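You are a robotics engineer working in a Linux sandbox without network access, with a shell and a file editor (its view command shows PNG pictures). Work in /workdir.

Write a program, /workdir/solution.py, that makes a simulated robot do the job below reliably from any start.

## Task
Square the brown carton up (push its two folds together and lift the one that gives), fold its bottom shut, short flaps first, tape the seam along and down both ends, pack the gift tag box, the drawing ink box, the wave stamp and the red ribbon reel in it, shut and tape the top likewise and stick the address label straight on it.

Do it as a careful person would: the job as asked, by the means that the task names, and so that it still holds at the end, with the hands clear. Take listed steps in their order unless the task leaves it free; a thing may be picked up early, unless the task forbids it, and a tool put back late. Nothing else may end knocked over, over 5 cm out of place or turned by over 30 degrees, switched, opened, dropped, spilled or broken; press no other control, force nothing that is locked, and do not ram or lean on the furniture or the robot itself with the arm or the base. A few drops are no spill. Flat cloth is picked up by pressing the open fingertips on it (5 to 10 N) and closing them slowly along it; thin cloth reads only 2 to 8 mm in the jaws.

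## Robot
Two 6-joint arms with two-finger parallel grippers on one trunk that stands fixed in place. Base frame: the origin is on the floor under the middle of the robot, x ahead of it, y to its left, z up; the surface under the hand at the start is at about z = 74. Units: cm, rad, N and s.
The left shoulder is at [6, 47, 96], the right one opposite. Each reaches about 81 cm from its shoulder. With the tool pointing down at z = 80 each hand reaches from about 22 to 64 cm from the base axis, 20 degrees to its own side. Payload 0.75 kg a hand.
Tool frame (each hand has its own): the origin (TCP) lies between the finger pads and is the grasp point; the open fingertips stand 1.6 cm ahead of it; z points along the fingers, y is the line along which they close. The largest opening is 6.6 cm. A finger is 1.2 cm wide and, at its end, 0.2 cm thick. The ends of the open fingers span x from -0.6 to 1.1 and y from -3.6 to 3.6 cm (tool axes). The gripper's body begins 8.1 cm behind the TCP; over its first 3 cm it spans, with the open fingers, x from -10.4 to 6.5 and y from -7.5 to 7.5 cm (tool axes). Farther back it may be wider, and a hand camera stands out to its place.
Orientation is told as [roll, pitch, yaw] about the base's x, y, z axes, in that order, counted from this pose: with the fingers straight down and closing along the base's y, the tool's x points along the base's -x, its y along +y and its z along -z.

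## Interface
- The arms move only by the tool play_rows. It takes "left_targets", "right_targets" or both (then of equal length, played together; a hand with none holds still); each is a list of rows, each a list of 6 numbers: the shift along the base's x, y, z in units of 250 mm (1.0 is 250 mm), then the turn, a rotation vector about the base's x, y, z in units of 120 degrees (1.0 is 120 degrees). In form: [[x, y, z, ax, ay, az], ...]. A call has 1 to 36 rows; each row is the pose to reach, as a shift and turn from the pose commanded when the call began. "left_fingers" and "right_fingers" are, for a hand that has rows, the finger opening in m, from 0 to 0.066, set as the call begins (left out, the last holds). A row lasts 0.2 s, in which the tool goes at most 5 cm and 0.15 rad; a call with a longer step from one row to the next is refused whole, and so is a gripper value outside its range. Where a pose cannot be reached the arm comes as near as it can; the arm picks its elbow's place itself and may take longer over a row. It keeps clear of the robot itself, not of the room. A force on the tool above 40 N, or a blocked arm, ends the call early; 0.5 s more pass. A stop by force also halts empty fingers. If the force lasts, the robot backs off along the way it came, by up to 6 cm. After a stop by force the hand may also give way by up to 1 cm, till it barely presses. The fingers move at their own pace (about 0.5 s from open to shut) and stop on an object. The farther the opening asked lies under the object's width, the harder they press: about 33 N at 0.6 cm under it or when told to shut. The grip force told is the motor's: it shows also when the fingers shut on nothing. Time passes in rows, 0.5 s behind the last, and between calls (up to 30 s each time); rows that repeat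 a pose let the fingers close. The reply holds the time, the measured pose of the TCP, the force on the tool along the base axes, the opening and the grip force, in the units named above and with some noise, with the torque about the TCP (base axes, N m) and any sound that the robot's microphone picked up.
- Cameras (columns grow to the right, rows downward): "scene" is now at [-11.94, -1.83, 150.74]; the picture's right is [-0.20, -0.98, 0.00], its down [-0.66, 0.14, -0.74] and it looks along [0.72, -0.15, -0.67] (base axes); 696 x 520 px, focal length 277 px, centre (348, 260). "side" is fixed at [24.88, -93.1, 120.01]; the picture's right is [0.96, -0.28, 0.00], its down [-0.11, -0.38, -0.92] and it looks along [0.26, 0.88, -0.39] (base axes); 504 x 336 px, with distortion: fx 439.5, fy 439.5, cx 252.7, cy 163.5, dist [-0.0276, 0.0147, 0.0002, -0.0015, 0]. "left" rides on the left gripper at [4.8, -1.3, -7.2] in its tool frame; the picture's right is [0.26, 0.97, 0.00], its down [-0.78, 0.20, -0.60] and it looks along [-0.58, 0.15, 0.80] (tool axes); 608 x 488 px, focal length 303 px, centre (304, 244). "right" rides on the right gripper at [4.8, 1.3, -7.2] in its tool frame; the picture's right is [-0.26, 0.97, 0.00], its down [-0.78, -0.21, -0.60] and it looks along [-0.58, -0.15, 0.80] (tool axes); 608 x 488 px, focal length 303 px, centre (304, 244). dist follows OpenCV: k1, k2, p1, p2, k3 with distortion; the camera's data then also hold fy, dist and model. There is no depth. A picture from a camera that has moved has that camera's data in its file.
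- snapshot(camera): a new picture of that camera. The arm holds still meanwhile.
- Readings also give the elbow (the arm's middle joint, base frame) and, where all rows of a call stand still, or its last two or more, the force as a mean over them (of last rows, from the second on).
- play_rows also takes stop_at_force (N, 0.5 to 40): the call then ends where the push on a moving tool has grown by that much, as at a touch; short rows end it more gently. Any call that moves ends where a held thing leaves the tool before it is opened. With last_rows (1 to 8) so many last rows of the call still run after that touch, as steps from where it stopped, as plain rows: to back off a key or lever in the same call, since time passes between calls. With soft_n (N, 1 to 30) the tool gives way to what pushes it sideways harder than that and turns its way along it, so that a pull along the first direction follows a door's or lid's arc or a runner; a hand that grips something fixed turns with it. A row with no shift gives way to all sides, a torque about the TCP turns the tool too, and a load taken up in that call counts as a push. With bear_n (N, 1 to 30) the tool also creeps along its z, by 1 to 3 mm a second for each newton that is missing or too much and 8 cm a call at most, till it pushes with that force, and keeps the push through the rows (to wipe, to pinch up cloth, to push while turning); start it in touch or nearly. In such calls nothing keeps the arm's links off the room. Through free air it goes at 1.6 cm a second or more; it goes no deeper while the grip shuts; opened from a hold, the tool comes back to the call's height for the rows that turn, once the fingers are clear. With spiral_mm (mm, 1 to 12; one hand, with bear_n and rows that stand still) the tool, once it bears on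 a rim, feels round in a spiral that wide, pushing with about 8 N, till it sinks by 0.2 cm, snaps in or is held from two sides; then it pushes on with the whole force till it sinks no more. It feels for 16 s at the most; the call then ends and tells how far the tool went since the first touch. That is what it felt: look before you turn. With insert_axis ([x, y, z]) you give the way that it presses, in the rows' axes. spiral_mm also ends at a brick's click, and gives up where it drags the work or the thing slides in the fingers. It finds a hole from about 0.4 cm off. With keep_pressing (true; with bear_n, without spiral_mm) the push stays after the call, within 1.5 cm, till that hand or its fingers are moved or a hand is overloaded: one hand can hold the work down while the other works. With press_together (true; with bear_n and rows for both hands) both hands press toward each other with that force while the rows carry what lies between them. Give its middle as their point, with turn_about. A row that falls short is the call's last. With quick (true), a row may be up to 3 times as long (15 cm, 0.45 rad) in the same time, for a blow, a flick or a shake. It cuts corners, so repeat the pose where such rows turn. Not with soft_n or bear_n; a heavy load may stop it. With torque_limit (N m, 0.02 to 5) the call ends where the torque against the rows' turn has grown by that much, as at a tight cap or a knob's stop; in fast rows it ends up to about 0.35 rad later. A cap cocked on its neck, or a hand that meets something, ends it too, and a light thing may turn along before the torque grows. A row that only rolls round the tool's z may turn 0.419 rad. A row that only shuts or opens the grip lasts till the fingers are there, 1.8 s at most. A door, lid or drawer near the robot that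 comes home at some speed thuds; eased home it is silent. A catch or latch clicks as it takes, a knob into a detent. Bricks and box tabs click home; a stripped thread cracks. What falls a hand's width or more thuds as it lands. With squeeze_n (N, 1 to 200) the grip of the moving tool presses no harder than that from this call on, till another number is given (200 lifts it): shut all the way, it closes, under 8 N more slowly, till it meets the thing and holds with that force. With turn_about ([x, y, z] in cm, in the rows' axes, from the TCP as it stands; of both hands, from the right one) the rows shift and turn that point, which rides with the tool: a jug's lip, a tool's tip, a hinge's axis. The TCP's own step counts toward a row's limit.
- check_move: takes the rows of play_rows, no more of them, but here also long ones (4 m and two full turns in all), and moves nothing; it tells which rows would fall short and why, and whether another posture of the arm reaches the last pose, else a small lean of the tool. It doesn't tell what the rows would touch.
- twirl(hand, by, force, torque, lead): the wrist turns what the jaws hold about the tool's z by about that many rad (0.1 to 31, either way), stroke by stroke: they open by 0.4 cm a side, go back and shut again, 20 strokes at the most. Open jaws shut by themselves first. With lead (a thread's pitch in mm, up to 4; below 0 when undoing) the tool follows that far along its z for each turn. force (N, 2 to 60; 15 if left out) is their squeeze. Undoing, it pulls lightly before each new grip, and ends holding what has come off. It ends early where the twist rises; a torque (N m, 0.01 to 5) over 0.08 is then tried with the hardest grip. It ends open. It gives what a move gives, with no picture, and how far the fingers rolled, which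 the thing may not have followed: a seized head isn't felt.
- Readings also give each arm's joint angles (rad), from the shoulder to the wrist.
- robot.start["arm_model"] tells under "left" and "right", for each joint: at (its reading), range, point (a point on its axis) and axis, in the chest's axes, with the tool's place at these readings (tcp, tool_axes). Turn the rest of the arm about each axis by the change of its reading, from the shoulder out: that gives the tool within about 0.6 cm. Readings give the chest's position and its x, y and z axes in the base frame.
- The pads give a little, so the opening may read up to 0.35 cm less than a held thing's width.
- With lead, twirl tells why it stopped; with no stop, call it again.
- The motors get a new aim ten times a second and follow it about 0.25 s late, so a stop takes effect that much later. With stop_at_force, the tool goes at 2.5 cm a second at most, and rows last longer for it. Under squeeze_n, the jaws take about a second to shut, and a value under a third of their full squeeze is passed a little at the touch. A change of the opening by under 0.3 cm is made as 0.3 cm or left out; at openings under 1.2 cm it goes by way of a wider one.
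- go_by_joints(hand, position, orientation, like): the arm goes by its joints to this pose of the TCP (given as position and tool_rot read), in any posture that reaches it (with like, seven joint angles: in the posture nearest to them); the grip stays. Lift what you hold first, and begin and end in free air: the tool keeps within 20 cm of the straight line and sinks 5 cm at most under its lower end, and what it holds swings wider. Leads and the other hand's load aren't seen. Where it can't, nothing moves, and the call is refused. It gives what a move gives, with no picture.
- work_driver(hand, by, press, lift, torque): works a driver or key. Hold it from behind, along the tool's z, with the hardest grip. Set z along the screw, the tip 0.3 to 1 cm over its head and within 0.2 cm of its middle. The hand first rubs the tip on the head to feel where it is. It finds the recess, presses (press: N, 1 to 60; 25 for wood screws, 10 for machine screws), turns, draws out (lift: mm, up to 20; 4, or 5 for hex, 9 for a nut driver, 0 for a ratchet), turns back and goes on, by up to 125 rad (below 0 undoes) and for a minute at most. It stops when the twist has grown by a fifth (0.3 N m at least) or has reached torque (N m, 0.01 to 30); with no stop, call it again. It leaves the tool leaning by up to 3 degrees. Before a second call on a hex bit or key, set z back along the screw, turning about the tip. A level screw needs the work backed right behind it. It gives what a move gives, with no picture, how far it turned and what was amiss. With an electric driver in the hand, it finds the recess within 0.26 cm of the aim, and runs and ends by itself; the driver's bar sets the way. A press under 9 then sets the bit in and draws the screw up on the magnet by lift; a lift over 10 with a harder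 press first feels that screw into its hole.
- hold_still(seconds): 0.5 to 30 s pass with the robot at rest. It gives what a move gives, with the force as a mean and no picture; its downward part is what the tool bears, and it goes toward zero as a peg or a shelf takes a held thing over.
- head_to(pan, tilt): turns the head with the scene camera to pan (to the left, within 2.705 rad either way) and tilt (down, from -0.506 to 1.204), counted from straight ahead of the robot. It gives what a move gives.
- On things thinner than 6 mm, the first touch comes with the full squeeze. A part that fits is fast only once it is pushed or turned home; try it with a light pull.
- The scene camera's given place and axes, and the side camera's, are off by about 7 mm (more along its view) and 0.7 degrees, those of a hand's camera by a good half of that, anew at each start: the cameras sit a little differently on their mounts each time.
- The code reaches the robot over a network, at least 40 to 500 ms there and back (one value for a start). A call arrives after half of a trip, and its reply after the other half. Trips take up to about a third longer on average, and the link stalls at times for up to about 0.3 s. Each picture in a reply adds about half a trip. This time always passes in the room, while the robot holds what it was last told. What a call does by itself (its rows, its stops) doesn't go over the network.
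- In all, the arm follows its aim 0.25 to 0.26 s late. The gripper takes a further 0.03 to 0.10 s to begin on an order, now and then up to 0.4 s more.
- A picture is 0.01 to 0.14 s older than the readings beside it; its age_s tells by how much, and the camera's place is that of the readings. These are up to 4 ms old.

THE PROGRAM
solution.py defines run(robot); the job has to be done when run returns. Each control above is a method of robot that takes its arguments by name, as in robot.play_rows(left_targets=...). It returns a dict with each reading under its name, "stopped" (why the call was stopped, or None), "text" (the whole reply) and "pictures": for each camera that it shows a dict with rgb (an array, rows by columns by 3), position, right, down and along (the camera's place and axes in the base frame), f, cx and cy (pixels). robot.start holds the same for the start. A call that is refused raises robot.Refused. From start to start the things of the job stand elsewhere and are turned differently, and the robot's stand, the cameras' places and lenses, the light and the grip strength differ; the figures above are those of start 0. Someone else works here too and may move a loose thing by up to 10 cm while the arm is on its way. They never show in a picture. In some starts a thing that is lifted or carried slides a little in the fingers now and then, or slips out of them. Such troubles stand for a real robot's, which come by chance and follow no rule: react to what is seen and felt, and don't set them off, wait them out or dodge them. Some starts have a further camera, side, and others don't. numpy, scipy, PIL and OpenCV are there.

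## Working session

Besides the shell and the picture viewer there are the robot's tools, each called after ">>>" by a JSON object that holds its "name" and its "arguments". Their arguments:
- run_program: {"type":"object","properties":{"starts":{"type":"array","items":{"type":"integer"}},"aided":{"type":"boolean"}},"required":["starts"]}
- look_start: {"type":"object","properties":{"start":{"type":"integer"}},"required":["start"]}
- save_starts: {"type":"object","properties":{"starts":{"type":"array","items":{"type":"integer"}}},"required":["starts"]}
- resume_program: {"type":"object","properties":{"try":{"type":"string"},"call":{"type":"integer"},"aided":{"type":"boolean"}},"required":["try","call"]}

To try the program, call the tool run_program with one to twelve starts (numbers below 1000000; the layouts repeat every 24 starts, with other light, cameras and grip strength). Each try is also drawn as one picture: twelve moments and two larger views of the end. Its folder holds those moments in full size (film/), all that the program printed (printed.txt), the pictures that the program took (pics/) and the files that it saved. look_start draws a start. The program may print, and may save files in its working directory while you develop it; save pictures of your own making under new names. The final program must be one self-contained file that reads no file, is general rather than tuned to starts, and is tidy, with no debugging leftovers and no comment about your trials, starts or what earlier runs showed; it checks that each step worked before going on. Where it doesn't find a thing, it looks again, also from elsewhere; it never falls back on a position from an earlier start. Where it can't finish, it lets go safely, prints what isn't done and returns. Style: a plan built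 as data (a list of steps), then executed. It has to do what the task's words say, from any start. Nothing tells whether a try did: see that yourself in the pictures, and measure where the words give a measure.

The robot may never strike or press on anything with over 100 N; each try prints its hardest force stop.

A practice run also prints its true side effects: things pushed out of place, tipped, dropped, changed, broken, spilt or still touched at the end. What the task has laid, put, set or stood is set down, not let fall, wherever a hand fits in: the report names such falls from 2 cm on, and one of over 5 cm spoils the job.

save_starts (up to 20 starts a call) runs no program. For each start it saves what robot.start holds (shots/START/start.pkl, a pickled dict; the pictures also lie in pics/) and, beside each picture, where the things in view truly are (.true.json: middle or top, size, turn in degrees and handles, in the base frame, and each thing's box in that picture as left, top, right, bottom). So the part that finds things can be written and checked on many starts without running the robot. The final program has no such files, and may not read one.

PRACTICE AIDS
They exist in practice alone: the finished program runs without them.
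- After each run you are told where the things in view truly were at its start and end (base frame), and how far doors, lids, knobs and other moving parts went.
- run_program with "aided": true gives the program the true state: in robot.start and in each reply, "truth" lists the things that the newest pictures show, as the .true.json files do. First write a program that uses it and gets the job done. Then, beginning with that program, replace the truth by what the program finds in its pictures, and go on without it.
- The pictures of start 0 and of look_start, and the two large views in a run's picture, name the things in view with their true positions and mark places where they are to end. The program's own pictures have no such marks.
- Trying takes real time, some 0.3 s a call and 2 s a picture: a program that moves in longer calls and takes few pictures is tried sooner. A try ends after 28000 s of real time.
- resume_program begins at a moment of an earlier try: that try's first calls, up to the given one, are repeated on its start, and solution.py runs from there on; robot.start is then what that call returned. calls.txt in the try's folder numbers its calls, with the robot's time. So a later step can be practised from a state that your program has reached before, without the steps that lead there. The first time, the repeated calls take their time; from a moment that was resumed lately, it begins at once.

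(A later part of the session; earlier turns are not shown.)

```bash
cd /workdir; cat src/f_handling.py; cat dev/harness.py
```

```text
# ---------------------------------------------------------------- taking and setting down

GUN_GRIP, GUN_CENTRE = vec(4.5, 0, -0.5), vec(9.4, 1.8, 0)
GUN_HULL = np.vstack([cuboid((-6.5, 24.7), (-4.4, 1), (-2.9, 2.9)), drum(12.6, 2.5, 5.3, (-2.9, 2.9), 8)])
GUN_WEIGHT = 4.4
GRASP_CHOICES = ({}, dict(tilts=(-8, 8, 30, 42, 47), beyonds=(-1.8, 1.8)),
                 dict(tilts=(0, 15, 30, 42, 47), askews=(-32, -24, -14, 14, 24, 32), beyonds=(-1.2, 0, 1.2)))
WORKING_GRIPS, CARRYING_GRIPS = ((42, 180), (47, 180), (36, 180)), ((42, 180), (15, 0), (5, 0))


def hand_points(width):
    fingers = [(x, side * y, TIP - d) for d in np.arange(0, 8.2, 1.35) for side in (1, -1)
               for x in (-0.35 - 0.15 * d, 0.85 + 0.25 * d) for y in (width / 2, width / 2 + 0.2 + 0.4 * d)]
    return np.vstack([fingers, cuboid((-2.2, 2.2), np.linspace(-8, 8, 7), (-7,)), cuboid((4, 6.5), (-3, 0, 3), (-7, -9))])


def obstacles(job, but=None):
    """Upright blocks around what stands on the table: (x, y, yaw), half length, half width, top."""
    blocks = [(goods.place[:3], *(vec(*goods.size[:2]) / 2 * (0.9 if goods.is_round else 1)), TABLE + goods.size[2])
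              for goods in job.goods if goods is not but and goods.place is not None]
    blocks += [(job.label[:3], 5.7, 4.0, LABEL_HEIGHT + 0.4), (job.label[:3] + level(job.label[2]) * 3.1, 6.6, 6.1, LABEL_HEIGHT + 0.4)]
    if job.gun is not None:
        blocks.append((job.gun + level(job.gun[2]) * 9 + level(job.gun[2] + 90) * 1.7, 15.7, 6.2, TABLE + 5.8))
    if job.tube is not None:
        blocks.append((job.tube[:3] + level(job.tube[2] - 90) * 7, 12.3, 17.2, TABLE + 1))
    if job.box is not None:
        blocks.append((vec(*job.box.middle[:2], job.box.heading), LENGTH / 2 + 1, WIDTH / 2 + 2, job.floor - 2))
    return blocks


def clearance(points, blocks):
    least = 9.0
    for (x, y, yaw), half_length, half_width, top in blocks:
        local = (points - vec(x, y, top)) @ yawed(yaw)
        beyond = np.column_stack([abs(local[:, :2]) - (half_length, half_width), local[:, 2]])
        least = min(least, (np.linalg.norm(beyond.clip(0), axis=1) + beyond.max(1).clip(None, 0)).min())
    return least


@dataclass(frozen=True)
class Grasp:
    """askew: how far the hand is turned from the thing's length; beyond: how far beyond its middle the fingertips take it."""
    heading: float
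    tilt: float
    askew: float = 0.0
    beyond: float = 0.0

    def pose(self, goods, place):
        ahead = level(self.heading - self.askew) * self.beyond + level(self.heading) * goods.depth / 2 * tand(self.tilt)
        return tip_at(at_height(place, place[3] + goods.size[2] - goods.depth) + ahead, aim(self.heading, self.tilt))


def span(goods, askew):
    """How wide a thing is between fingers that stand askew to it."""
    return goods.size[1] / cosd(askew) + 1.3 * abs(tand(askew))


def opening_for(goods, askew=0):
    return min(WIDEST, span(goods, askew) + 1.9)


def merit(job, hand, goods, place, grasp):
    """How well a hand can come down around a thing; below 0 if it cannot."""
    pose = grasp.pose(goods, place)
    overhang = abs(grasp.beyond) + goods.size[1] / 2 * abs(tand(grasp.askew)) - goods.size[0] / 2
    room, joints = job.arms[hand].posture_for([shifted(pose, UP * 7), pose])
    if room < 0.04 or span(goods, grasp.askew) > WIDEST - 0.8 or overhang > -0.7:
        return -9.0
    points = pose[0] + hand_points(opening_for(goods, grasp.askew)) @ pose[1].T
    clear = min(clearance(points + UP * rise, obstacles(job, goods)) for rise in (0, 2.5, 5))
    awkward = abs(grasp.tilt - 20) * 0.004 + abs(grasp.askew) * 0.015 + abs(grasp.beyond) * 0.05
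    return min(clear - 0.2, 1.0) + min(room, 0.3) * (clear > 0.2) * (joints[4] > 0) - awkward


def best_grasp(job, hand, goods, place, tilts=(20, 8, 30, 42), askews=(0,), beyonds=(0,)):
    """(merit, grasp) of the best way to take a thing."""
    outward = heading_of(place[:3] - job.arms[hand].shoulder)
    grasps = [Grasp(wrap(place[2] + turn + askew), tilt, askew, beyond)
              for turn, tilt, askew, beyond in itertools.product(range(0, 360, goods.period), tilts, askews, beyonds)]
    return max(((merit(job, hand, goods, place, grasp) - abs(wrap(grasp.heading - outward)) * 0.001, grasp)
                for grasp in grasps if abs(wrap(grasp.heading - outward)) < 125), key=lambda option: option[0])


def without_carton(job, picture):
    """The picture with the carton left out, which is as brown as the stamp."""
    box = job.box
    picture.hide(tube_shape(job.tube) if box is None else box_shape(box.middle[2])(vec(*box.middle[:2], box.heading, box.skew, *box.folds)))
    return picture


def search_goods(job, goods):
    """Look for a thing that is not where it was; it may have tumbled."""
    goods.place = None
    taken = obstacles(job)
    for picture in (without_carton(job, picture) for picture in views(job)):
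        fits = [(fit_goods(picture, replace(goods, lie=lie), vec(48, y, 0, TABLE), 22), lie) for lie in range(len(goods.lies)) for y in (5, -25, -55, -85)]
        fits = [(fit, lie) for fit, lie in fits if fit.good and fit.edges > 0.65 and clearance(at_height(fit.values, TABLE - 2)[None], taken) > 0]
        log('search', goods.name, *[(lie, np.round(fit.values[:3]).tolist(), round(fit.edges * 100), round(fit.fill * 100)) for fit, lie in fits])
        if fits:
            fit, goods.lie = max(fits, key=lambda option: option[0].edges + 0.3 * option[0].fill)
            goods.place = np.append(fit.values[:3], TABLE)
            return
    raise Trouble(f'the {goods.name} is not to be seen')


def look_closely(job, hand, goods):
    """Where the hand's camera sees a thing, or None; if it does not lie as was thought, the other ways are tried."""
    picture = without_carton(job, job.look(hand))
    fit = fit_goods(picture, goods, goods.place, 13)
    if fit.good and fit.edges > 0.75:
        return fit.values
    fits = [fit_goods(picture, replace(goods, lie=lie), goods.place, 13) for lie in range(len(goods.lies))]
    lie = max(range(len(fits)), key=lambda lie: fits[lie].good * (fits[lie].edges + 0.15 * (lie == goods.lie)))
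    log('lies', goods.name, lie, [(round(fit.edges * 100), round(fit.fill * 100)) for fit in fits])
    if not fits[lie].good:
        return None
    goods.lie = lie
    return fits[lie].values


def close_in(job, hand, goods, grasp):
    """Bring the open fingers around a thing by the hand's camera; returns the grasp as it then is, or None if the thing is elsewhere."""
    planned, lie = goods.place, goods.lie
    for first in (True, False):
        place = None if first else find_goods(job.look(hand), goods, goods.place, 3)
        if place is None and (place := look_closely(job, hand, goods)) is None:
            log('lost', goods.name, first)
            goods.place = None
            return None
        goods.place = np.append(place[:3], TABLE)
        turn = 0 if goods.period == 15 else wrap(place[2] + grasp.askew - grasp.heading, goods.period)
        log(goods.name, hand, round(grasp.heading), grasp.tilt, grasp.askew, 'moved', place[:2] - planned[:2], round(turn), 'z', place[3] - 74, 'err', ti(goods.name) and place[:2] - ti(goods.name)[0][:2])
        if norm(place[:2] - planned[:2]) > 4 or abs(turn) > 12 or goods.lie != lie:
            return None
        grasp, place[3] = replace(grasp, heading=grasp.heading + turn), TABLE + np.clip(place[3] - TABLE, -0.4, 0.6)
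        pose = grasp.pose(goods, place)
        job.move({hand: shifted(pose, UP * (goods.depth + 1.3))}, speed=8)
        job.settle(hand, within=0.15)
    return grasp if job.descend(hand, pose) else None


def pick(job, hand, goods, **choices):
    """Take a thing from the table; False if this hand cannot get at it."""
    arm = job.arms[hand]
    for _ in range(5):
        if goods.place is None:
            search_goods(job, goods)
        worth, grasp = best_grasp(job, hand, goods, goods.place, **choices)
        if worth < -1:
            return False
        pose = grasp.pose(goods, goods.place)
        job.travel({hand: [shifted(pose, UP * 9 - level(grasp.heading) * (6 - grasp.tilt / 10)), pose]}, job.floor, {hand: opening_for(goods, grasp.askew)})
        grasp = close_in(job, hand, goods, grasp)
        if grasp is None:
            continue
        job.grip(hand, 0, 6, squeeze_n=16)
        log('   width', arm.width)
        if not goods.size[1] - 0.65 < arm.width < span(goods, grasp.askew) + 0.35:
            raise Trouble(f'the {goods.name} is not rightly in the fingers ({arm.width} cm)')
        corners = goods.shape(vec(*goods.place[:2], grasp.heading - grasp.askew, TABLE))[0][1]
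        arm.load = (corners - arm.pose[0]) @ arm.pose[1]
        job.held[hand], goods.place = (goods, grasp), None
        job.shift(hand, UP * 2.5, speed=6)
        return True
    raise Trouble(f'the {goods.name} does not stay where it is seen')


def check_hold(job, hand):
    if job.arms[hand].width < job.held[hand][0].size[1] - 1:
        raise Slipped(f'the {job.held[hand][0].name} has slipped')


def put(job, hand, place):
    """Set what a hand holds down on the table."""
    goods, grasp = job.held[hand]
    pose = replace(grasp, heading=place[2] + grasp.askew).pose(goods, place)
    job.travel({hand: [shifted(pose, UP * 2), pose]}, job.floor)
    check_hold(job, hand)
    job.settle(hand, within=0.4)
    job.move({hand: shifted(pose, -UP * 0.15)}, speed=4, hold=1)
    job.arms[hand].load, job.held[hand], goods.place = None, None, place
    job.grip(hand, opening_for(goods, grasp.askew), 3)
    job.shift(hand, UP * (goods.depth + 2), speed=8)


def room_for(job, goods, place):
    body = placed(cuboid(*(np.linspace(-size / 2, size / 2, 4) for size in goods.size[:2]), (-2,)), place, TABLE)
    return min(clearance(body, obstacles(job, goods)), body[:, 0].min() - job.edge)


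def drag(job, ways, force):
    """Press with the fingertips at the first pose of each way and drag what is under them along it."""
    job.press({hand: way[0] for hand, way in ways.items()}, force)
    job.move({hand: way[1:] for hand, way in ways.items()}, speed=6, hold=2)
    job.move({hand: shifted(way[-1], UP * 2.5) for hand, way in ways.items()}, speed=8, push=dict.fromkeys(ways, NONE))


def raking_way(goods, place, by, axes):
    """The fingertips on top of a thing, a little behind its middle so that it does not tip."""
    top = at_height(place, TABLE + goods.size[2] + 0.4) - unit(by) * 1.1 - unit(at_height(axes[:, 2], 0)) * 0.3
    return [tip_at(top + by * share, axes) for share in (0, 0.5, 1)]


def plan_rake(job, goods):
    """The hand, its axes and the shift that bring a thing best within reach."""
    place, options = goods.place, []
    for by in (level(heading) * distance for distance in (5, 8, 12) for heading in range(90, 271, 20)):
        target = place + np.append(by, 0)
        on_table = target[1] <= max(place[1], job.label[1] + 2)
        if not on_table or room_for(job, goods, target) < 0.5 or room_for(job, goods, (place + target) / 2) < -0.5:
            continue
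        worth = max(best_grasp(job, hand, goods, target)[0] for hand in HANDS) + 0.5 * abs(unit(by) @ level(place[2]))
        for hand, tilt, turn in itertools.product(HANDS, (28, 38, 46), (0, -25, 25)):
            axes = aim(heading_of(place[:3] - job.arms[hand].shoulder) + turn, tilt)
            way = raking_way(goods, place, by, axes)
            clear = min(clearance(tcp + hand_points(0) @ axes.T, obstacles(job, goods)) for tcp, _ in way)
            if clear > 0.3 and job.arms[hand].posture_for([shifted(way[0], UP * 6)] + way)[0] > 0.04:
                options.append((worth + min(clear, 1.5) * 0.3 - norm(by) * 0.01 - tilt * 0.003, hand, axes, by))
    if not options:
        raise Trouble(f'no hand can get at the {goods.name}')
    return max(options, key=lambda option: option[0])[1:]


def rake(job, goods):
    """Slide a thing that no hand can take to where one can."""
    hand, axes, by = plan_rake(job, goods)
    planned = goods.place
    way = raking_way(goods, planned, by, axes)
    job.park(OTHER[hand])
    job.travel({hand: [shifted(way[0], UP * 7 - unit(at_height(axes[:, 2], 0)) * 3)] + way}, job.floor, {hand: 5})
    job.settle(hand)
    place = look_closely(job, hand, goods)
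    log('rake', goods.name, hand, planned, place, by, ti(goods.name))
    goods.place = None if place is None else np.append(place[:3], TABLE)
    if place is None or norm(place[:2] - planned[:2]) > 4:
        return
    way = raking_way(goods, place, by, axes)
    job.move({hand: shifted(way[0], UP * 2)}, speed=8, fingers={hand: 0})
    job.settle(hand)
    drag(job, {hand: way}, 5)
    goods.place[:2] += by[:2]


def free_place(job, hand, spots):
    """Of these spots, the first one with room for what a hand holds and where the right hand can take it again."""
    goods, grasp = job.held[hand]
    options = []
    for rank, (x, y) in enumerate(spots):
        outward = heading_of(vec(x, y, 0) - job.arms[hand].shoulder)
        for turn in (0, -35, 35):
            place = vec(x, y, outward + turn, TABLE)
            worth = min(room_for(job, goods, place) - 0.5, merit(job, hand, goods, place, replace(grasp, heading=place[2] + grasp.askew)))
            if worth > 0 and hand == 'left':
                worth = min(worth, best_grasp(job, 'right', goods, place, (20, 30))[0])
            if worth > 0.9:
                return place
            options.append((worth, -rank, turn, place))
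    worth, _, _, place = max(options, key=lambda option: option[:3])
    if worth < -0.5:
        raise Trouble(f'there is no room for the {goods.name}')
    return place


def is_aside(job, goods):
    return goods.place is not None and goods.place[1] < -66


def shelf_spots(job):
    return [(job.edge + x, y) for x, y in ((7, -90), (19, -89), (7, -78), (19, -77), (8, -100), (28, -78))]


def set_down(job, hand):
    """The right hand sets what it holds aside; the left one sets it in the middle, for the right one to take."""
    middle = [(job.edge + x, y) for y in (1, 4, -2, 12) for x in (8, 12, 5, 16, 20)]
    put(job, hand, free_place(job, hand, middle if hand == 'left' else shelf_spots(job)))


def move_one(job, hands, waiting):
    """Move the one of these goods that is best to take; False if none of the hands can take any."""
    for choices in GRASP_CHOICES if 'left' in hands else GRASP_CHOICES[:1]:
        options = [(best_grasp(job, hand, goods, goods.place, **choices)[0], hand, goods) for hand in hands for goods in waiting]
        worth, hand, goods = max(options, key=lambda o: o[0] + 2 * (o[1] == 'right' and o[0] > 0.3))
        if worth > 0.3:
            job.park(OTHER[hand])
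            if pick(job, hand, goods, **choices):
                set_down(job, hand)
            return True
    if 'left' in hands:
        rake(job, goods)
    return 'left' in hands


def move_aside(job, hands):
    """Carry the goods out of the carton's way to the right."""
    for _ in range(16):
        for goods in job.goods:
            if goods.place is None:
                search_goods(job, goods)
        waiting = [goods for goods in job.goods if not is_aside(job, goods)]
        if not waiting or not move_one(job, hands, waiting):
            return
    raise Trouble('the goods are still in the way')


def gun_way(place, grip):
    """From above the lying gun down to its handle.  grip: the hand's tilt and roll."""
    pose = at_height(place, GUN_MIDDLE) + yawed(place[2]) @ GUN_GRIP, aim(place[2], *grip)
    return [shifted(pose, UP * 8), pose]


def easiest(arm, ways):
    """The key of the first way that leaves the joints room enough, else of the one that leaves most."""
    return max(ways, key=lambda key: min(arm.posture_for([shifted(ways[key][0], UP * 3)] + ways[key])[0], 0.12))


def take_gun(job, grips=WORKING_GRIPS):
    arm = job.right
    if arm.load is not None:
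        return
    for _ in range(4):
        planned = job.gun
        grip = easiest(arm, {grip: gun_way(planned, grip) for grip in grips})
        job.travel({'right': gun_way(planned, grip)}, job.floor, {'right': 5.5})
        job.gun = find_gun(job.look('right'), planned, 12)
        t = SPY.fresh.get('blue tape gun')
        log('gun', grip, planned, job.gun, t and (t['handles'], t['yaw']))
        if job.gun is None:
            job.gun = next((found for picture in views(job) if (found := find_gun(picture, planned, 16)) is not None), planned)
        elif norm(job.gun[:2] - planned[:2]) < 3.5 and abs(job.gun[2] - planned[2]) < 8:
            break
    else:
        raise Trouble('the tape gun is not to be found')
    pose = gun_way(job.gun, grip)[1]
    job.move({'right': shifted(pose, UP * 3.5)}, speed=10)
    job.settle('right')
    job.move({'right': pose}, speed=6, hold=1)
    job.grip('right', 0, 5, squeeze_n=200)
    if not 1.6 < arm.width < 3.0:
        raise Trouble(f'the tape gun is not rightly in the fingers ({arm.width} cm)')
    if job.gun_home is None:
        job.gun_home = job.gun
    arm.load, job.gun, job.gun_grip = (GUN_HULL - GUN_GRIP) @ aim(0, *grip), None, grip
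    job.gun_hold = vec(4.7, 0, 0), aim(0, grip[0] + 4, grip[1])
    job.shift('right', UP * 4, speed=6, push={'right': UP * GUN_WEIGHT})


def lay_gun(job, place):
    """Lay the gun down at a place; turned a little about its middle, if the wrist would have to pass its dead point."""
    places = {turn: place + (yawed(place[2]) - yawed(place[2] + turn)) @ GUN_CENTRE + UP * turn for turn in (0, 5, 10, -5, 15, -10, 20, -15, -20)}
    place = places[easiest(job.right, {turn: gun_way(turned, job.gun_grip) for turn, turned in places.items()})]
    pose = gun_way(place, job.gun_grip)[1]
    job.travel({'right': [shifted(pose, UP * 5), pose]}, job.floor + 1.5, push={'right': UP * GUN_WEIGHT})
    job.move({'right': shifted(pose, UP * 0.6)}, speed=4, push={'right': NONE}, hold=1)
    job.right.load, job.gun = None, place
    job.grip('right', 5.5)
    job.shift('right', UP * 6 - level(place[2]) * job.gun_grip[0] / 20, speed=8)


def park_gun(job):
    take_gun(job, CARRYING_GRIPS)
    lay_gun(job, vec(job.edge + 12, -63, 0))


def return_gun(job):
    take_gun(job)
    lay_gun(job, job.gun_home)


# ================= DEV HARNESS =================
import glob, pickle, os, traceback
np.set_printoptions(precision=1, suppress=True, linewidth=170)
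STOP = None; FROM = None; EXTRA = None; QUIET = True
def freeze(o):
    if isinstance(o, dict): return ('#dict', [(freeze(k), freeze(v)) for k, v in o.items()])
    if isinstance(o, (list, tuple, set)): return ('#' + type(o).__name__, [freeze(v) for v in o])
    if type(o).__name__ in globals() and hasattr(o, '__dict__'): return ('#obj', type(o).__name__, freeze(o.__dict__))
    return o
def thaw(o):
    if not isinstance(o, tuple): return o
    if o[0] == '#goods': return o[1]
    if o[0] == '#dict': return {thaw(k): thaw(v) for k, v in o[1]}
    if o[0] == '#obj':
        x = object.__new__(globals()[o[1]]); x.__dict__.update(thaw(o[2])); return x
    return {'#list': list, '#tuple': tuple, '#set': set}[o[0]](thaw(v) for v in o[1])
class Spy:
    def __init__(s, robot):
        s.r = robot; s.start = robot.start; s.Refused = robot.Refused; s.n = 0; s.t = robot.start['t']; s.pics = 0
        s.truth = {t['name']: t for t in robot.start.get('truth', [])}; s.fresh = {}; s.shots = []; s.job = None; s.step = ''; s.pending = None
    def __getattr__(s, name):
        def call(**k):
            if s.pending:
                n, st, hs = s.pending; s.pending = None
                open('trace.txt', 'a').write(re.sub(r' +', ' ', f'{n} {s.t:.0f} ' + '>'.join(st[-3:]) + ''.join(f' {h[0].upper()} {a.goal[0]} d{a.pose[0] - a.goal[0]} F{np.round(a.force)} w{a.width}' for h in hs for a in [s.job.arms[h]])).replace('[ ', '[').replace('. ', ' ').replace('.]', ']') + '\n')
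            r = getattr(s.r, name)(**k); s.n += 1; s.t = r.get('t', s.t)
            if name == 'play_rows':
                s.pending = (s.n, [f.name for f in traceback.extract_stack()[:-1] if f.name not in ('go', 'run', 'execute', '<module>', '_run_code', '_run_module_as_main', 'play', '_play_till_stop', 'call')], [h for h in HANDS if h + '_targets' in k])
            if r.get('stopped'): log('STOP', r['stopped'][:120])
            odd = [x for x in r if not x.startswith(('left_', 'right_', 'chest', 'head')) and not x.startswith(('stops so', 'stopped in', 'taken')) and 'joints allow' not in x and x not in ('t', 'stopped', 'text', 'pictures', 'truth', 'heard')]
            if odd: log('ODD', s.n, name, {x: str(r[x])[:150] for x in odd})
            open('text.txt', 'a').write(f'#{s.n} {name} ' + r.get('text', '')[:1500] + '\n')
            if r.get('heard') and 'rip' not in r['heard'] or 'snap' in str(r.get('heard')): log('heard', r['heard'])
            if name == 'snapshot':
                s.pics += 1; s.fresh = {t['name']: t for t in r.get('truth', [])}; s.truth.update(s.fresh)
                raw = {a: b for a, b in r['pictures'][k['camera']].items() if a != 'rgb'}
                s.shots.append(dict(n=s.n, t=s.t, step=s.step, camera=k['camera'], raw=raw, truth=s.fresh, job=state(s.job)))
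                pickle.dump(s.shots, open('shots.pkl', 'wb'))
            return r
        return call
_print = print
def print(*a):
    _print(' '.join(map(str, a))[:110])
def state(job): return freeze({k: v for k, v in job.__dict__.items() if k != 'robot'})
def log(*a):
    t = ' '.join([f'{SPY.t:.0f}'] + [str(np.round(x, 1) if isinstance(x, (float, np.ndarray)) else x) for x in a])
    t = re.sub(r' +', ' ', t).replace('[ ', '[').replace(' ]', ']')
    open('log.txt', 'a').write(t + '\n')
    if not QUIET: print(t)
def true_carton(T=None):
    T = {k[13:]: v for k, v in (SPY.fresh if T is None else T).items() if k.startswith('brown carton')}
    a = [T[k]['now'] for k in ('left wall', 'right wall') if k in T] + [180 - T[k]['now'] for k in ('back wall',) if k in T]
    th = math.radians(a[0]) if a else math.pi / 2
    e = vec(math.cos(th), -math.sin(th), 0); n = vec(math.sin(th), math.cos(th), 0)
    mid = {'front': -7 * e + vec(0, .175, 0), 'back': 7 * e - vec(0, .175, 0), 'left': vec(-10, 0, 0) - .175 * n, 'right': vec(10, 0, 0) + .175 * n}
    P = []
    for k, t in T.items():
        w = k.split()
        if k == '': P.append((mid['front'], t['centre']))
        elif k.endswith('wall'): P.append((mid[w[0]], t['centre']))
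        elif k.endswith('flap'): P.append((mid[w[0]] + UP * (5.07 if w[0] in ('front', 'back') else 4.68) * (1 if w[1] == 'top' else -1), t['pivot']))
    if len(P) < 3: return None
    A = np.array([p[0] for p in P]); B = np.array([p[1] for p in P], float)
    K = Rotation.align_vectors(B - B.mean(0), A - A.mean(0))[0].as_matrix(); c = B.mean(0) - K @ A.mean(0)
    return c, K, math.degrees(th), {''.join(x[0] for x in k.split()[:2]): round(t['now']) for k, t in sorted(T.items()) if k.endswith('flap')}
def tc(tag='', snap=False):
    if snap: SPY.snapshot(camera='scene')
    r = true_carton()
    if r: log(tag, 'TRUE c', r[0], 'ex', round(heading_of(r[1][:, 0]), 1), 'ez', str(np.round(r[1][:, 2], 2).tolist()), 'th', round(r[2]), ' '.join(f'{k}{v}' for k, v in r[3].items() if abs(v) > 4))
def ti(name):
    t = SPY.fresh.get(name)
    return (vec(*t['centre']), t['yaw'], t.get('tilt')) if t else None
def true_gun(T, near):
    t = T.get('blue tape gun')
    if not t: return None
    H = vec(*t['handles'][0]); d = vec(*t['centre']) - H
    def res(x):
        G = exp_rot(x)
        return [*(G @ vec(9.37, 1.8, 0) - d) * 5, math.degrees(math.acos(np.clip(G[2, 2], -1, 1))) - t['tilt'], wrap(heading_of(G[:, 0]) - t['yaw']) * math.hypot(G[0, 0], G[1, 0]) * .5]
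    return H, exp_rot(least_squares(res, log_rot(near)).x)
def tg(*fit):
    job = SPY.job; box = job.box; G = job.right.pose[1] @ job.gun_hold[1].T; t = true_gun(SPY.fresh, G); c = true_carton(); B = np.array([box.along, box.across, UP])
    o = ['gun est', B @ (on_gun(job, ROLLER) - box.top), 'bank', round(math.degrees(G[2, 2]))]
    if t and c:
        ex = c[1][:, 0] * np.sign(c[1][:, 0] @ box.along); B = np.array([ex, np.cross(UP, ex), UP])
        o += ['TRUE', B @ (t[0] + t[1] @ ROLLER - c[0] - UP * 5.25), 'bank', round(math.degrees(t[1][2, 2])), 'yaw', round(math.degrees(t[1][:, 2] @ ex)), 'lean', round(math.degrees(math.atan2(t[1][:, 0] @ ex, -t[1][2, 0])))]
    log(*o, 'F', np.round(B @ job.right.force), *fit)
def arms(tag='', hands=HANDS):
    log(tag, *[x for h in hands for a in [SPY.job.arms[h]] for x in (h[0].upper(), a.pose[0], 'd', a.pose[0] - a.goal[0], 'F', np.round(a.force), 'w', a.width)])
def run(robot):
    global SPY
    SPY = Spy(robot); job = SPY.job = Job(SPY); first = 0; saved = []
    if robot.start['t'] > 0:
        for f in sorted(glob.glob('/workdir/runs/*/steps.pkl'), reverse=True):
            hit = [e for e in pickle.load(open(f, 'rb')) if -6 < e['t'] - SPY.t < 0.06 and all(abs(e['p'][h] - job.arms[h].joints).max() < 0.006 for h in HANDS if len(e['p'][h]) == 6) and len(e['p']['left']) == 6]
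            if hit:
                e = hit[-1]
                if FROM: e = ([x for x in hit if x['next'] == FROM] or hit)[0]
                job.__dict__.update(thaw(e['job'])); job.left, job.right = job.arms['left'], job.arms['right']; job.held = {h: v and (next(g for g in job.goods if g.name == v[0].name), v[1]) for h, v in job.held.items()}; SPY.n = e['n']
                for a in job.arms.values():
                    for k, v in Arm(a.name).__dict__.items(): a.__dict__.setdefault(k, v)
                name = FROM or e['next']; first = [p[0] for p in PLAN].index(name) if name else len(PLAN); print('resumed', f[14:17], name); break
        else: print('NO STATE'); return
    def wrapped(i, what, act):
        def go(job, *a):
            SPY.step = what
            try: act(job, *a)
            except Exception as e:
                log('TROUBLE in', what, ':', str(e)[:150], [f.name + ':' + str(f.lineno) for f in traceback.extract_tb(e.__traceback__)[1:(4 if isinstance(e, Trouble) else 12)]]); raise
            saved.append(dict(t=SPY.t, n=SPY.n, p={h: job.arms[h].joints - job.arms[h].misread for h in HANDS}, job=state(job), next=PLAN[i + 1][0] if i + 1 < len(PLAN) else None))
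            pickle.dump(saved, open('steps.pkl', 'wb')); log(f'#{SPY.n} {what}')
        return go
    last = [p[0] for p in PLAN].index(STOP) + 1 if STOP else len(PLAN)
    execute(job, [(p[0], wrapped(i, p[0], p[1]), *p[2:]) for i, p in enumerate(PLAN)][first:last])
    if EXTRA and 'hands clear' in SPY.step: EXTRA(job)
    print('pictures', SPY.pics, 'last step:', SPY.step, SPY.n)
def inspect(job):
    b = job.box
    if b is None: return
    try:
        for hand, pose in (('right', (b.top + b.along * 16 + UP * 12 - b.across * 6, aim(b.heading + 150, 15))), ('right', (b.top - b.along * 3 + UP * 13, aim(b.heading + 60, 5)))):
            job.travel({hand: pose}, job.floor, {hand: WIDEST}); job.look(hand); log('label', ti('address label')); tc()
        job.park()
    except Trouble as e: log('inspect', e)
```

```bash
cd /workdir; cat src/c_vision.py src/d_things.py; cat tmp/lib.py tmp/s.py tmp/sub.py
```

```text
# ---------------------------------------------------------------- pictures

# Hues as (log red/green, log blue/green), counted from the hue of the table top.
HUES = {'card': (0.26, -0.30), 'cream': (0.12, -0.17), 'tape': (0.48, -0.85), 'yellow': (0.24, -1.15),
        'teal': (-0.70, 0.06), 'blue': (-0.48, 0.46), 'navy': (-0.20, 0.52), 'red': (1.10, 0.05), 'rubber': (0.73, -0.35)}


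def ramp(values, low, high):
    return np.clip((values - low) / (high - low), 0, 1)


def sample(image, pixels):
    pixels = pixels.astype(np.float32)
    return cv2.remap(image, pixels[..., 0], pixels[..., 1], cv2.INTER_LINEAR, borderMode=cv2.BORDER_CONSTANT)


class Picture:
    """One picture, its camera's place, and how much each pixel looks like each paint."""

    def __init__(self, raw, known_table=None):
        self.eye = vec(*raw['position'])
        self.axes = Rotation.from_matrix(np.column_stack([raw['right'], raw['down'], raw['along']])).as_matrix()
        self.focal, self.centre = raw['f'], vec(raw['cx'], raw['cy'])
        self.rgb = cv2.GaussianBlur(np.asarray(raw['rgb'], np.float32), (0, 0), 0.6)
        logs = np.log(self.rgb + 8)
        hue = np.dstack([logs[..., 0] - logs[..., 1], logs[..., 2] - logs[..., 1]])
        self.table = self._table_colour(hue) or known_table or (-0.055, -0.04, 160.0)
        self.hue = hue - np.float32(self.table[:2])
        self.light = self.rgb.max(2) / self.table[2]
        pale = np.linalg.norm(self.hue - np.float32([0.05, 0]), axis=2) < 0.17
        self.clear = 1 - ((self.light < 0.5) & pale | (self.light < 0.14)).astype(np.float32)
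        self.paints = {}

    def _table_colour(self, hue):
        rows, cols = np.mgrid[0:hue.shape[0]:3, 0:hue.shape[1]:3].reshape(2, -1)
        x, y, _ = self.onto(np.column_stack([cols, rows]), TABLE).T
        hues, green = hue[rows, cols], self.rgb[rows, cols, 1]
        keep = (abs(x - 51) < 17) & (abs(y + 40) < 56) & (green > 70) & (abs(hues - [-0.06, -0.045]).max(1) < 0.11)
        if keep.sum() < 300:
            return None
        hues, green = hues[keep], green[keep]
        middle = np.median(hues, 0)
        for radius in (0.05, 0.035, 0.03):
            near = np.linalg.norm(hues - middle, axis=1) < max(radius, np.linalg.norm(hues - middle, axis=1).min() + 0.01)
            middle = np.median(hues[near], 0)
        return float(middle[0]), float(middle[1]), float(np.percentile(green[near], 80))

    def hidden_only_by(self, parts):
        """Take dark places outside these convex parts for shadows, not for the robot."""
        self.clear = np.maximum(self.clear, 1 - stencil([self.project(part) for part in parts], self.clear.shape))

    def hide(self, parts):
        """Leave out where these parts of a shape are seen; those behind the camera are passed over."""
        outlines = [self.project(part) for _, part in parts if ((part - self.eye) @ self.axes[:, 2]).max() > 2]
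        self.clear *= 1 - stencil(outlines, self.clear.shape)
        self.paints = {}

    def crop(self, edge):
        """Leave out all that is seen in front of the table's edge."""
        rows, cols = np.indices(self.clear.shape).reshape(2, -1)
        self.clear *= (self.onto(np.column_stack([cols, rows]), TABLE)[:, 0] > edge - 0.3).reshape(self.clear.shape)
        self.paints = {}

    def project(self, points):
        local = (points - self.eye) @ self.axes
        return local[..., :2] / np.maximum(local[..., 2:], 0.5) * self.focal + self.centre

    def onto(self, pixels, z):
        """Where the rays through these pixels meet a level plane."""
        rays = np.column_stack([(pixels - self.centre) / self.focal, np.ones(len(pixels))]) @ self.axes.T
        return self.eye + rays * ((z - self.eye[2]) / np.minimum(rays[:, 2:], -1e-3))

    def paint(self, names):
        """From 0 to 1 for each pixel: does it bear one of these paints?"""
        if names == 'robot':
            return ramp(self.light, 0.5, 0.27)
        if names not in self.paints:
            self.paints[names] = (np.max([self._likeness(name) for name in names.split()], 0) * self.clear).astype(np.float32)
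        return self.paints[names]

    def _likeness(self, name):
        red, blue = self.hue[..., 0], self.hue[..., 1]
        if name == 'white':
            bright = np.maximum(ramp(self.light, 1.12, 1.3), ramp(red, 0.025, 0.06) * ramp(self.light, 0.55, 0.75))
            return bright * (abs(red - 0.06) < 0.16) * (abs(blue - 0.02) < 0.1)
        if name == 'table':
            return ramp(np.hypot(red, blue), 0.07, 0.035) * (self.light < 1.25)
        size = math.hypot(*HUES[name])
        a, b = vec(*HUES[name]) / size
        along, across = (red * a + blue * b) / size, abs(red * b - blue * a)
        likeness = ramp(along, 0.15, 0.85) * ramp(across - 0.22 * along * size, 0.09, 0.04)
        if name == 'tape':
            likeness *= ramp(along, 0.55, 0.7)
        if name == 'cream':
            likeness *= ramp(self.light, 0.95, 1.15) * ramp(along, 1.9, 1.5)
        return likeness

    def top_view(self, image, middle, reach, z, cell):
        """A square of a level plane as seen from above; rows run along x and columns along y."""
        steps = np.arange(-round(reach / cell), round(reach / cell) + 1) * cell
        x, y = np.meshgrid(middle[0] + steps, middle[1] + steps, indexing='ij')
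        return sample(image, self.project(np.dstack([x, y, np.full_like(x, z)])))


# A shape is a function from a vector of parameters to a list of (paints, corners of a convex part).
# The first of a part's paints is the one that tells it from other things.  A part without paints only hides others.

def stencil(outlines, size):
    mask = np.zeros(size, np.uint8)
    for outline in outlines:
        hull = cv2.convexHull(np.clip(outline * 16, -1e6, 1e6).astype(np.int32))
        cv2.fillConvexPoly(mask, hull, 1, shift=4)
    return mask


def search(picture, shape, guess, reach, turns):
    """Slide a shape's outline over the table for each turn; its parameters begin with x, y and yaw."""
    guess = np.array(guess, float)
    corners = np.vstack([part for _, part in shape(guess)])
    z = corners[:, 2].mean()
    radius = np.linalg.norm(picture.onto(picture.project(corners), z)[:, :2] - guess[:2], axis=1).max() * 1.15 + 2
    cell = float(np.clip(radius / 30, 0.25, 0.6))
    half = round(min(radius, 45) / cell)
    views = {}
    best = (-9.0, guess)
    for turn in turns:
        trial = guess + np.eye(len(guess))[2] * turn
        parts, score, area = shape(trial), 0, 0
        for names in {names for names, _ in parts}:
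            if names not in views:
                views[names] = [picture.top_view(image, guess, half * cell + reach, z, cell)
                                for image in (picture.paint(names), picture.paint(names.split()[0]), picture.clear)]
            like, key, clear = views[names]
            flat = [(picture.onto(picture.project(p), z)[:, :2] - guess[:2])[:, ::-1] / cell + half for n, p in parts if n == names]
            inside = stencil(flat, (2 * half + 1,) * 2).astype(np.float32)
            around = cv2.dilate(inside, np.ones((9, 9))) - inside
            score = score + cv2.matchTemplate(0.6 * like + 1.4 * key - 0.5 * clear - 0.2, inside, cv2.TM_CCORR)
            score = score - 0.6 * cv2.matchTemplate(like, around, cv2.TM_CCORR)
            area += inside.sum()
        row, col = np.unravel_index(score.argmax(), score.shape)
        if score[row, col] / max(area, 1) > best[0]:
            trial[:2] += (vec(row, col) - (score.shape[0] - 1) / 2) * cell
            best = (score[row, col] / max(area, 1), trial)
    return best[1]


def outline_samples(picture, parts):
    """Points on the outline of each paint: two corner numbers, the share between them, the outward normal."""
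    pixels = [picture.project(part) for _, part in parts]
    hulls = [cv2.convexHull(p.astype(np.float32), returnPoints=False)[:, 0] for p in pixels]
    sides = []
    for p, hull in zip(pixels, hulls):
        along = np.roll(p[hull], -1, 0) - p[hull]
        length = np.linalg.norm(along, axis=1) + 1e-9
        sides.append((length, along[:, ::-1] * [1, -1] / length[:, None]))
    spacing = max(1.2, sum(length.clip(0, 900).sum() for length, _ in sides) / (250 * len(parts) ** 0.5))
    samples, first = {}, 0
    for k, ((names, _), p, hull, (length, normals)) in enumerate(zip(parts, pixels, hulls, sides)):
        counts = np.round(length.clip(0, 900) / spacing).astype(int)
        side = np.repeat(np.arange(len(hull)), counts)
        share = (np.arange(len(side)) - np.repeat(np.cumsum(counts) - counts, counts) + 0.5) / counts[side]
        a, b = hull[side], np.roll(hull, -1)[side]
        beyond = p[a] + (p[b] - p[a]) * share[:, None] + normals[side] * 0.7
        free = np.full(len(side), bool(names))
        for j, (other, _) in enumerate(parts):
            if j != k and other in (names, ''):
                free &= (np.einsum('sij,ij->si', beyond[:, None] - pixels[j][hulls[j]], sides[j][1]) > 0).any(1)
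        samples.setdefault(names, []).append(np.column_stack([a + first, b + first, share, normals[side]])[free])
        first += len(p)
    return {names: np.vstack(rows) for names, rows in samples.items()}


def on_outline(pixels, rows):
    a, b = pixels[rows[:, 0].astype(int)], pixels[rows[:, 1].astype(int)]
    return a + (b - a) * rows[:, 2:3]


def edge_offsets(picture, names, points, normals, width, on_dark):
    """How far along each normal the paint ends (nan where it does not), and whether that place is in plain view."""
    steps = np.arange(-width - 2, width + 2.01, 0.5)
    line = points[:, None] + normals[:, None] * steps[:, None]
    like, rgb, clear = (sample(image, line) for image in (picture.paint(names), picture.rgb, picture.clear))
    drop = like[:, :-8] - like[:, 8:]
    slope = np.linalg.norm(rgb[:, 3:-5] - rgb[:, 5:-3], axis=2)
    strength = slope * ramp(drop, 0.25, 0.7) * np.exp(-0.4 * (steps[4:-4] / width) ** 2)
    rows = np.arange(len(points))
    peak = strength[:, 1:-1].argmax(1) + 1
    before, top, after = (strength[rows, peak + k] for k in (-1, 0, 1))
    offset = steps[4:-4][peak] + 0.5 * np.clip((before - after) / np.minimum(2 * (before - 2 * top + after), -1e-6), -0.5, 0.5)
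    found = (top > 2) & (drop[rows, peak] > 0.35)
    middle = len(steps) // 2
    shown = (clear[:, middle - 4] > 0.5) | (names == 'robot')
    if not on_dark:
        found &= clear[rows, peak + 8] > 0.5
        shown &= clear[:, middle + 4] > 0.5
    return np.where(found, offset, np.nan), shown


def band_offset(picture, paint, point, across, width):
    """How far across from a point the middle of a painted band lies; None unless it is seen in its full width."""
    steps = np.arange(-width / 2 - 4, width / 2 + 4, 0.1)
    like = sample(picture.paint(paint), picture.project(point + steps[:, None] * across)[None])[0]
    for first, last in steps[np.flatnonzero(np.diff(np.r_[0, like[1:-1] > 0.5, 0]))].reshape(-1, 2):
        if abs(last - first - width) < 0.8:
            return (first + last) / 2 + 0.05
    return None


@dataclass
class Fit:
    values: np.ndarray
    edges: float
    fill: float
    shown: float

    @property
    def good(self):
        return self.edges > 0.5 and self.fill > 0.4 and self.shown > 0.3


def adjust(sights, guess, spread, slacks, on_dark=False):
    """Move outlines onto the edges in pictures.  sights: (picture, shape) pairs with common parameters.

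    spread: how far each parameter may be from the guess; slacks: how far off the edges are looked for, round by round.
    Returns the parameters and, for each sight, the shares of its outline that lie on edges and in plain view.
    """
    guess, spread = np.array(guess, float), np.array(spread, float)
    units = np.diag(spread)[spread > 0]
    step = np.zeros(len(units))
    for slack in slacks:
        values, tables, shown = guess + step @ units, [], []
        for picture, shape in sights:
            table, plain = edge_table(picture, shape, values, units, slack, on_dark)
            tables.append(table)
            shown.append(plain)
        table = np.vstack(tables)
        if len(table) < 8:
            return values, [(0.0, 0.0)] * len(sights)
        (offsets, fine, width), slopes = table[:, :3].T, table[:, 3:]
        change = np.zeros_like(step)
        for _ in range(6):
            weight = 1 / (1 + ((offsets - slopes @ change) / np.maximum(0.6 * fine, width * 0.35)) ** 2) ** 2 / (2 * fine) ** 2
            change = np.linalg.solve(slopes.T * weight @ slopes + np.eye(len(step)), slopes.T * weight @ offsets - step)
        step = step + change
    hits = [(abs(table[:, 0] - table[:, 3:] @ change) < 1.2 * table[:, 1]).sum() for table in tables]
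    return guess + step @ units, [(min(1.0, count / max(sum(plain), 8)), float(np.mean(plain))) for count, plain in zip(hits, shown)]


def edge_table(picture, shape, values, units, slack, on_dark):
    """For each point of an outline with an edge near it: the edge's offset, its sharpness and the width searched, in pixels,
    then how the point moves with each parameter.  Also, for all points, whether they are in plain view."""
    parts = shape(values)
    if not parts:
        return np.zeros((0, 3 + len(units))), [False]
    scale = picture.focal / norm(parts[0][1].mean(0) - picture.eye)
    fine = max(1.0, 0.12 * scale)
    width = round(max(2 * fine, slack * scale))
    pixels, *nudged = (picture.project(np.vstack([part for _, part in shape(values + 1e-3 * unit)])) for unit in [0, *units])
    found, shown = [np.zeros((0, 6))], [False]
    for names, rows in outline_samples(picture, parts).items():
        if len(rows):
            offset, plain = edge_offsets(picture, names, on_outline(pixels, rows), rows[:, 3:], width, on_dark)
            found.append(np.column_stack([rows, offset])[np.isfinite(offset)])
            shown += list(plain)
    rows = np.vstack(found)
    slopes = [(on_outline(moved - pixels, rows) * rows[:, 3:5]).sum(1) * 1e3 for moved in nudged]
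    return np.column_stack([rows[:, 5], np.full((len(rows), 2), (fine, width)), *slopes]), shown


def refine(picture, shape, guess, spread, slack=1.5, on_dark=False):
    """Fit one shape to one picture."""
    values, [(edges, shown)] = adjust([(picture, shape)], guess, spread, slack * vec(1, 1, 0.6, 0.4, 0.25, 0.15), on_dark)
    parts, like, area = shape(values), 0.0, 1e-6
    for names in {names for names, _ in parts if names}:
        inside = stencil([picture.project(p) for n, p in parts if n == names], picture.clear.shape)
        like += (picture.paint(names) * inside).sum()
        area += (np.maximum(picture.clear, names == 'robot') * inside).sum()
    return Fit(values, edges, float(like / area), shown)


def locate(picture, shape, guess, reach, turns, spread, on_dark=False):
    """Search for a shape within reach of a guess, then fit it."""
    rough = search(picture, shape, guess, reach, turns)
    if norm(rough[:2] - guess[:2]) > 3:
        rough = search(picture, shape, rough, 3, np.array(turns) - (rough[2] - guess[2]))
    return refine(picture, shape, rough, spread, on_dark=on_dark)

# ---------------------------------------------------------------- the things of the job

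LENGTH, WIDTH, BOARD, FLAP = 20.0, 14.0, 0.35, 7.05
LONG_HINGE, SHORT_HINGE = 5.07, 4.68
LABEL_HEIGHT = 81.5


@dataclass(eq=False)
class Goods:
    """A thing to pack.  lies: (length, width, height) and paints for each way that it can lie, the usual one first.
    place: x, y, heading of its length and height of its foot, or None while it is not known to be on the table."""
    name: str
    lies: tuple
    is_round: bool = False
    lie: int = 0
    place: np.ndarray = None

    @property
    def size(self):
        return self.lies[self.lie][0]

    @property
    def period(self):
        """The least turn after which it looks the same."""
        return 180 if self.size[0] != self.size[1] else 15 if self.is_round else 90

    @property
    def depth(self):
        """How far below its top the fingertips take it."""
        return min(2.4, self.size[2] * 0.64)

    def shape(self, values):
        """Parameters: the place."""
        a, b, c = self.size
        if not self.is_round:
            body = cuboid((-a / 2, a / 2), (-b / 2, b / 2), (0, c))
        else:
            body = drum(0, 0, a / 2, (0, c)) if a == b else drum(0, c / 2, a / 2, (-b / 2, b / 2))[:, [0, 2, 1]]
        return [(self.lies[self.lie][1], placed(body, values, values[3]))]


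GOODS = (Goods('gift tag box', (((9.0, 5.2, 3.0), 'teal white'), ((9.0, 3.0, 5.2), 'teal white'), ((5.2, 3.0, 9.0), 'teal white'))),
         Goods('drawing ink box', (((4.2, 4.2, 5.5), 'yellow navy'), ((5.5, 4.2, 4.2), 'yellow navy'))),
         Goods('wave stamp', (((6.4, 4.0, 2.7), 'cream card'), ((6.4, 2.7, 4.0), 'card rubber cream'), ((4.0, 2.7, 6.4), 'card rubber cream'),
                              ((6.4, 4.0, 2.7), 'rubber card cream'))),
         Goods('red ribbon reel', (((5.2, 5.2, 2.4), 'red white'), ((5.2, 2.4, 5.2), 'red white')), is_round=True))


def placed(points, values, z=0.0):
    return points @ yawed(values[2]).T + vec(values[0], values[1], z)


def label_shape(values):
    """Parameters: x, y, heading of the long side, height."""
    return [('white', placed(cuboid((-5.7, 5.7), (-3.8, 3.8), (0,)), values, values[3]))]


GUN_PARTS = [('blue', cuboid((-6.55, 6.55), (-1.05, 1.05), (-1.4, 1.4))), ('tape blue', drum(12.45, 2.7, 5.3, (-2.5, 2.5))),
             ('blue navy', drum(12.45, 2.7, 3.6, (2.5,)))]
GUN_MIDDLE = TABLE + 2.9


def gun_shape(values):
    """The tape gun on its side.  Parameters: x, y, heading and height of the handle."""
    return [(names, placed(part, values, values[3])) for names, part in GUN_PARTS]


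FINGERTIP = np.vstack([cuboid((-0.3, 0.85), (0, 0.2), (TIP,)), cuboid((-0.65, 1.55), (0, 1.26), (-1.5,))])


def fingertip_parts(pose, width):
    return [('robot', pose[0] + ((FINGERTIP + vec(0, width / 2, 0)) * (1, side, 1)) @ pose[1].T) for side in (1, -1)]


def panel(a, b, across, outward):
    return np.array([p + q + r for p in (a, b) for q in (NONE, across) for r in (NONE, outward * BOARD)])


def tube_shape(values):
    """The carton on its side.  Parameters: x, y of the lower wall, heading of the flaps, angle of the side walls, height."""
    lean = vec(0, -cosd(values[3]), sind(values[3])) * WIDTH + UP * 0.1
    left, right = vec(0, LENGTH / 2, BOARD), vec(0, -LENGTH / 2, BOARD)
    outward = np.cross(lean, vec(1, 0, 0)) / WIDTH
    walls = [(left, right, -UP, LONG_HINGE), (left + lean, right + lean, UP, LONG_HINGE),
             (left, left + lean, outward, SHORT_HINGE), (right, right + lean, -outward, SHORT_HINGE)]
    return [('card', placed(panel(a - vec(hinge + FLAP, 0, 0), b - vec(hinge + FLAP, 0, 0), vec(2 * (hinge + FLAP), 0, 0), n), values, values[4]))
            for a, b, n, hinge in walls]


def box_shape(middle_height):
    """The standing carton.  Parameters: x, y, heading of its length, skew, then how far the upper flaps
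    are folded in: left and right long flap, front and back short flap."""
    def shape(values):
        along, across = vec(1, 0, 0), vec(sind(values[3]), cosd(values[3]), 0)
        sides = [(across * sign * WIDTH / 2, along * LENGTH, vec(0, sign, 0), LONG_HINGE) for sign in (1, -1)]
        sides += [(along * sign * LENGTH / 2, across * WIDTH, np.cross(across, UP) * sign, SHORT_HINGE) for sign in (1, -1)]
        parts = [panel(-along * LENGTH / 2 - across * WIDTH / 2, along * LENGTH / 2 - across * WIDTH / 2, across * WIDTH, UP)
                 + UP * (TABLE - middle_height)] if middle_height < TABLE + FLAP else []
        for (middle, span, outward, hinge), fold in zip(sides, values[4:8]):
            a, b = middle - span / 2 + UP * hinge, middle + span / 2 + UP * hinge
            parts.append(panel(a, b, UP * (TABLE - middle_height - hinge), outward))
            parts.append(panel(a, b, (UP * cosd(fold) - outward * sind(fold)) * FLAP, outward * cosd(fold) + UP * sind(fold)))
        return [('card', placed(part, values, middle_height)) for part in parts]
    return shape
import glob,json,pickle,time,sys
for f in sorted(glob.glob('/workdir/src/*.py')): exec(compile(open(f).read(),f,'exec'))
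np.set_printoptions(precision=2,suppress=True,linewidth=170)
def load(png):
    j=json.load(open(png[:-4]+'.json')); j['rgb']=cv2.imread(png)[...,::-1]; return j
def truth(s):
    T={}
    for f in glob.glob(f'/workdir/shots/{s}/pics/*.true.json'):
        t=json.load(open(f))
        for e in (t if isinstance(t,list) else t.get('things',t)): T[e['name']]=e
    return T
def draw(pic,parts,sc=3,pad=12,size=None,im=None,text=''):
    px=np.vstack([pic.project(p) for _,p in parts]); lo=np.floor(px.min(0)-pad).astype(int); hi=np.ceil(px.max(0)+pad).astype(int)
    if size:
        m=(lo+hi)//2; r=int((hi-lo).max()/2); lo=m-r; hi=m+r; sc=size/(2*r)
    src=(pic.rgb if im is None else np.dstack([im*255]*3))[...,::-1]
    M=np.float32([[sc,0,(-lo[0])*sc],[0,sc,(-lo[1])*sc]]); o=cv2.warpAffine(np.ascontiguousarray(src),M,(size,size) if size else tuple(((hi-lo)*sc).astype(int)),flags=cv2.INTER_CUBIC)
    o=(255*(o.clip(0,255)/255)**.75).astype(np.uint8)
    for n,rows in outline_samples(pic,parts).items():
        P=px[rows[:,0].astype(int)]*(1-rows[:,2:3])+px[rows[:,1].astype(int)]*rows[:,2:3]
        for p in P: cv2.circle(o,tuple(((p-lo)*sc).round().astype(int).tolist()),0 if size and size<200 else 1,(255,0,255),-1)
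    cv2.putText(o,text,(2,11),0,.38,(0,255,255),1)
    return o
def grid(ims,n,f='/workdir/tmp/m.png'):
    h=max(i.shape[0] for i in ims); w=max(i.shape[1] for i in ims)
    ims=[np.pad(i,((0,h-i.shape[0]),(0,w-i.shape[1]),(0,0))) for i in ims]; ims+=[ims[0]*0]*(-len(ims)%n)
    cv2.imwrite(f,np.vstack([np.hstack(ims[i:i+n]) for i in range(0,len(ims),n)]))
exec(open('/workdir/dev/harness.py').read())
def rundir(r,s=None):
    L=sorted(glob.glob('/workdir/runs/%s_start%s'%('*' if r=='l' else '%03d'%int(r),'*' if s is None else s)))
    return L[-1]
def shots(r,s=None,cam=None,step=None):
    d=rundir(r,s); S=pickle.load(open(d+'/shots.pkl','rb')); fs=sorted((f for f in glob.glob(d+'/pics/*.png') if not f.split('/')[-1].startswith('000')),key=lambda f:int(f.split('/')[-1].split('_')[0]))
    for e,f in zip(S,fs[-len(S):] if len(fs)>len(S) else fs): e['file']=f
    return [e for e in S if (cam is None or e['camera']==cam) and (step is None or step in e['step'])]
def replay(e):
    class Rb:
        def snapshot(s,camera):
            return dict(e.get('reply',{}),pictures={camera:dict(e['raw'],rgb=cv2.imread(e['file'])[...,::-1])})
    job=object.__new__(Job); job.__dict__.update(thaw(e['job'])); job.left,job.right=job.arms['left'],job.arms['right']; job.robot=Rb()
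    if 'scene' not in job.mounts:
        job.mounts=dict.fromkeys(('scene',*HANDS),np.zeros(6))
        for a in job.arms.values(): a.misread=np.zeros(6)
    return job,job.look(e['camera'])
print=_print
def tc(*a,**k): pass
def log(*a): print(*[np.round(x,1) if isinstance(x,(float,np.ndarray)) else x for x in a])
np.set_printoptions(precision=2)
import sys
exec(open('/workdir/tmp/lib.py').read())
# s.py run start t0 t1 cols size radius [cams]
r,s,t0,t1,cols,size,rad=sys.argv[1],None if sys.argv[2]=='-' else int(sys.argv[2]),*map(int,sys.argv[3:8])
ims=[]
for e in shots(r,s):
    if not t0<=round(e['t'])<=t1 or (len(sys.argv)>8 and e['camera'] not in sys.argv[8]): continue
    job,pic=replay(e); raw=cv2.imread(e['file'])
    if e['camera']=='scene':
        c=job.box.middle+UP*4 if job.box else vec(45,-15,80)
        m=pic.project(c); r_=rad*pic.focal/norm(c-pic.eye); lo=m-r_; sc=size/2/r_
        o=cv2.warpAffine(raw,np.float32([[sc,0,-lo[0]*sc],[0,sc,-lo[1]*sc]]),(size,size),flags=cv2.INTER_CUBIC if sc>1 else cv2.INTER_AREA)
    else: o=cv2.resize(cv2.rotate(raw,cv2.ROTATE_180),(size,size*488//608),interpolation=cv2.INTER_AREA)
    o=(255*(o/255.)**.7).astype(np.uint8); cv2.putText(o,str(round(e['t'])),(2,12),0,.45,(0,255,255),1); ims.append(o)
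grid(ims,cols); print(len(ims))
def sub(p,*pairs):
    p='/workdir/'+p; s=open(p).read()
    for a,b in zip(pairs[::2],pairs[1::2]):
        assert a in s,(p,a)
        s=s.replace(a,b)
    open(p,'w').write(s)
def cut(p,a,b,new):
    p='/workdir/'+p; s=open(p).read(); i=s.index(a); j=s.index(b,i+1) if b else len(s)
    open(p,'w').write(s[:i]+new+s[j:])
```

```bash
cd /workdir; nproc; sed -i 's/r==77/r==76/' tmp/e3.py; cat tmp/e3.py; python3 tmp/e3.py 2>&1 | tail -12
```

```text
2
exec(open('/workdir/tmp/lib.py').read())
ims=[]
for r in (76,77,78):
    d=rundir(r); S=pickle.load(open(d+'/shots.pkl','rb')); fs=sorted((f for f in glob.glob(d+'/pics/*.png') if not f.split('/')[-1].startswith('000')),key=lambda f:int(f.split('/')[-1].split('_')[0]))
    L=[(e,f) for e,f in zip(S,fs[-len(S):]) if 'pack' in e['step'] and e['camera']=='right']
    print(r,[(round(e['t']),e['step'][9:13]) for e,f in L])
    last={e['step']:f for e,f in L}
    if r==76: ims=[cv2.resize(cv2.rotate(cv2.imread(f),cv2.ROTATE_180),(304,244),interpolation=cv2.INTER_AREA) for f in last.values()]
grid(ims,4)
76 [(893, 'gift'), (898, 'gift'), (929, 'gift'), (934, 'gift'), (944, 'draw'), (948, 'draw'), (978, 'draw'), (982, 'draw'), (991, 'wave'), (995, 'wave'), (1004, 'wave'), (1009, 'wave'), (1040, 'wave'), (1044, 'wave'), (1053, 'red '), (1058, 'red '), (1086, 'red '), (1091, 'red ')]
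77 []
78 []
```

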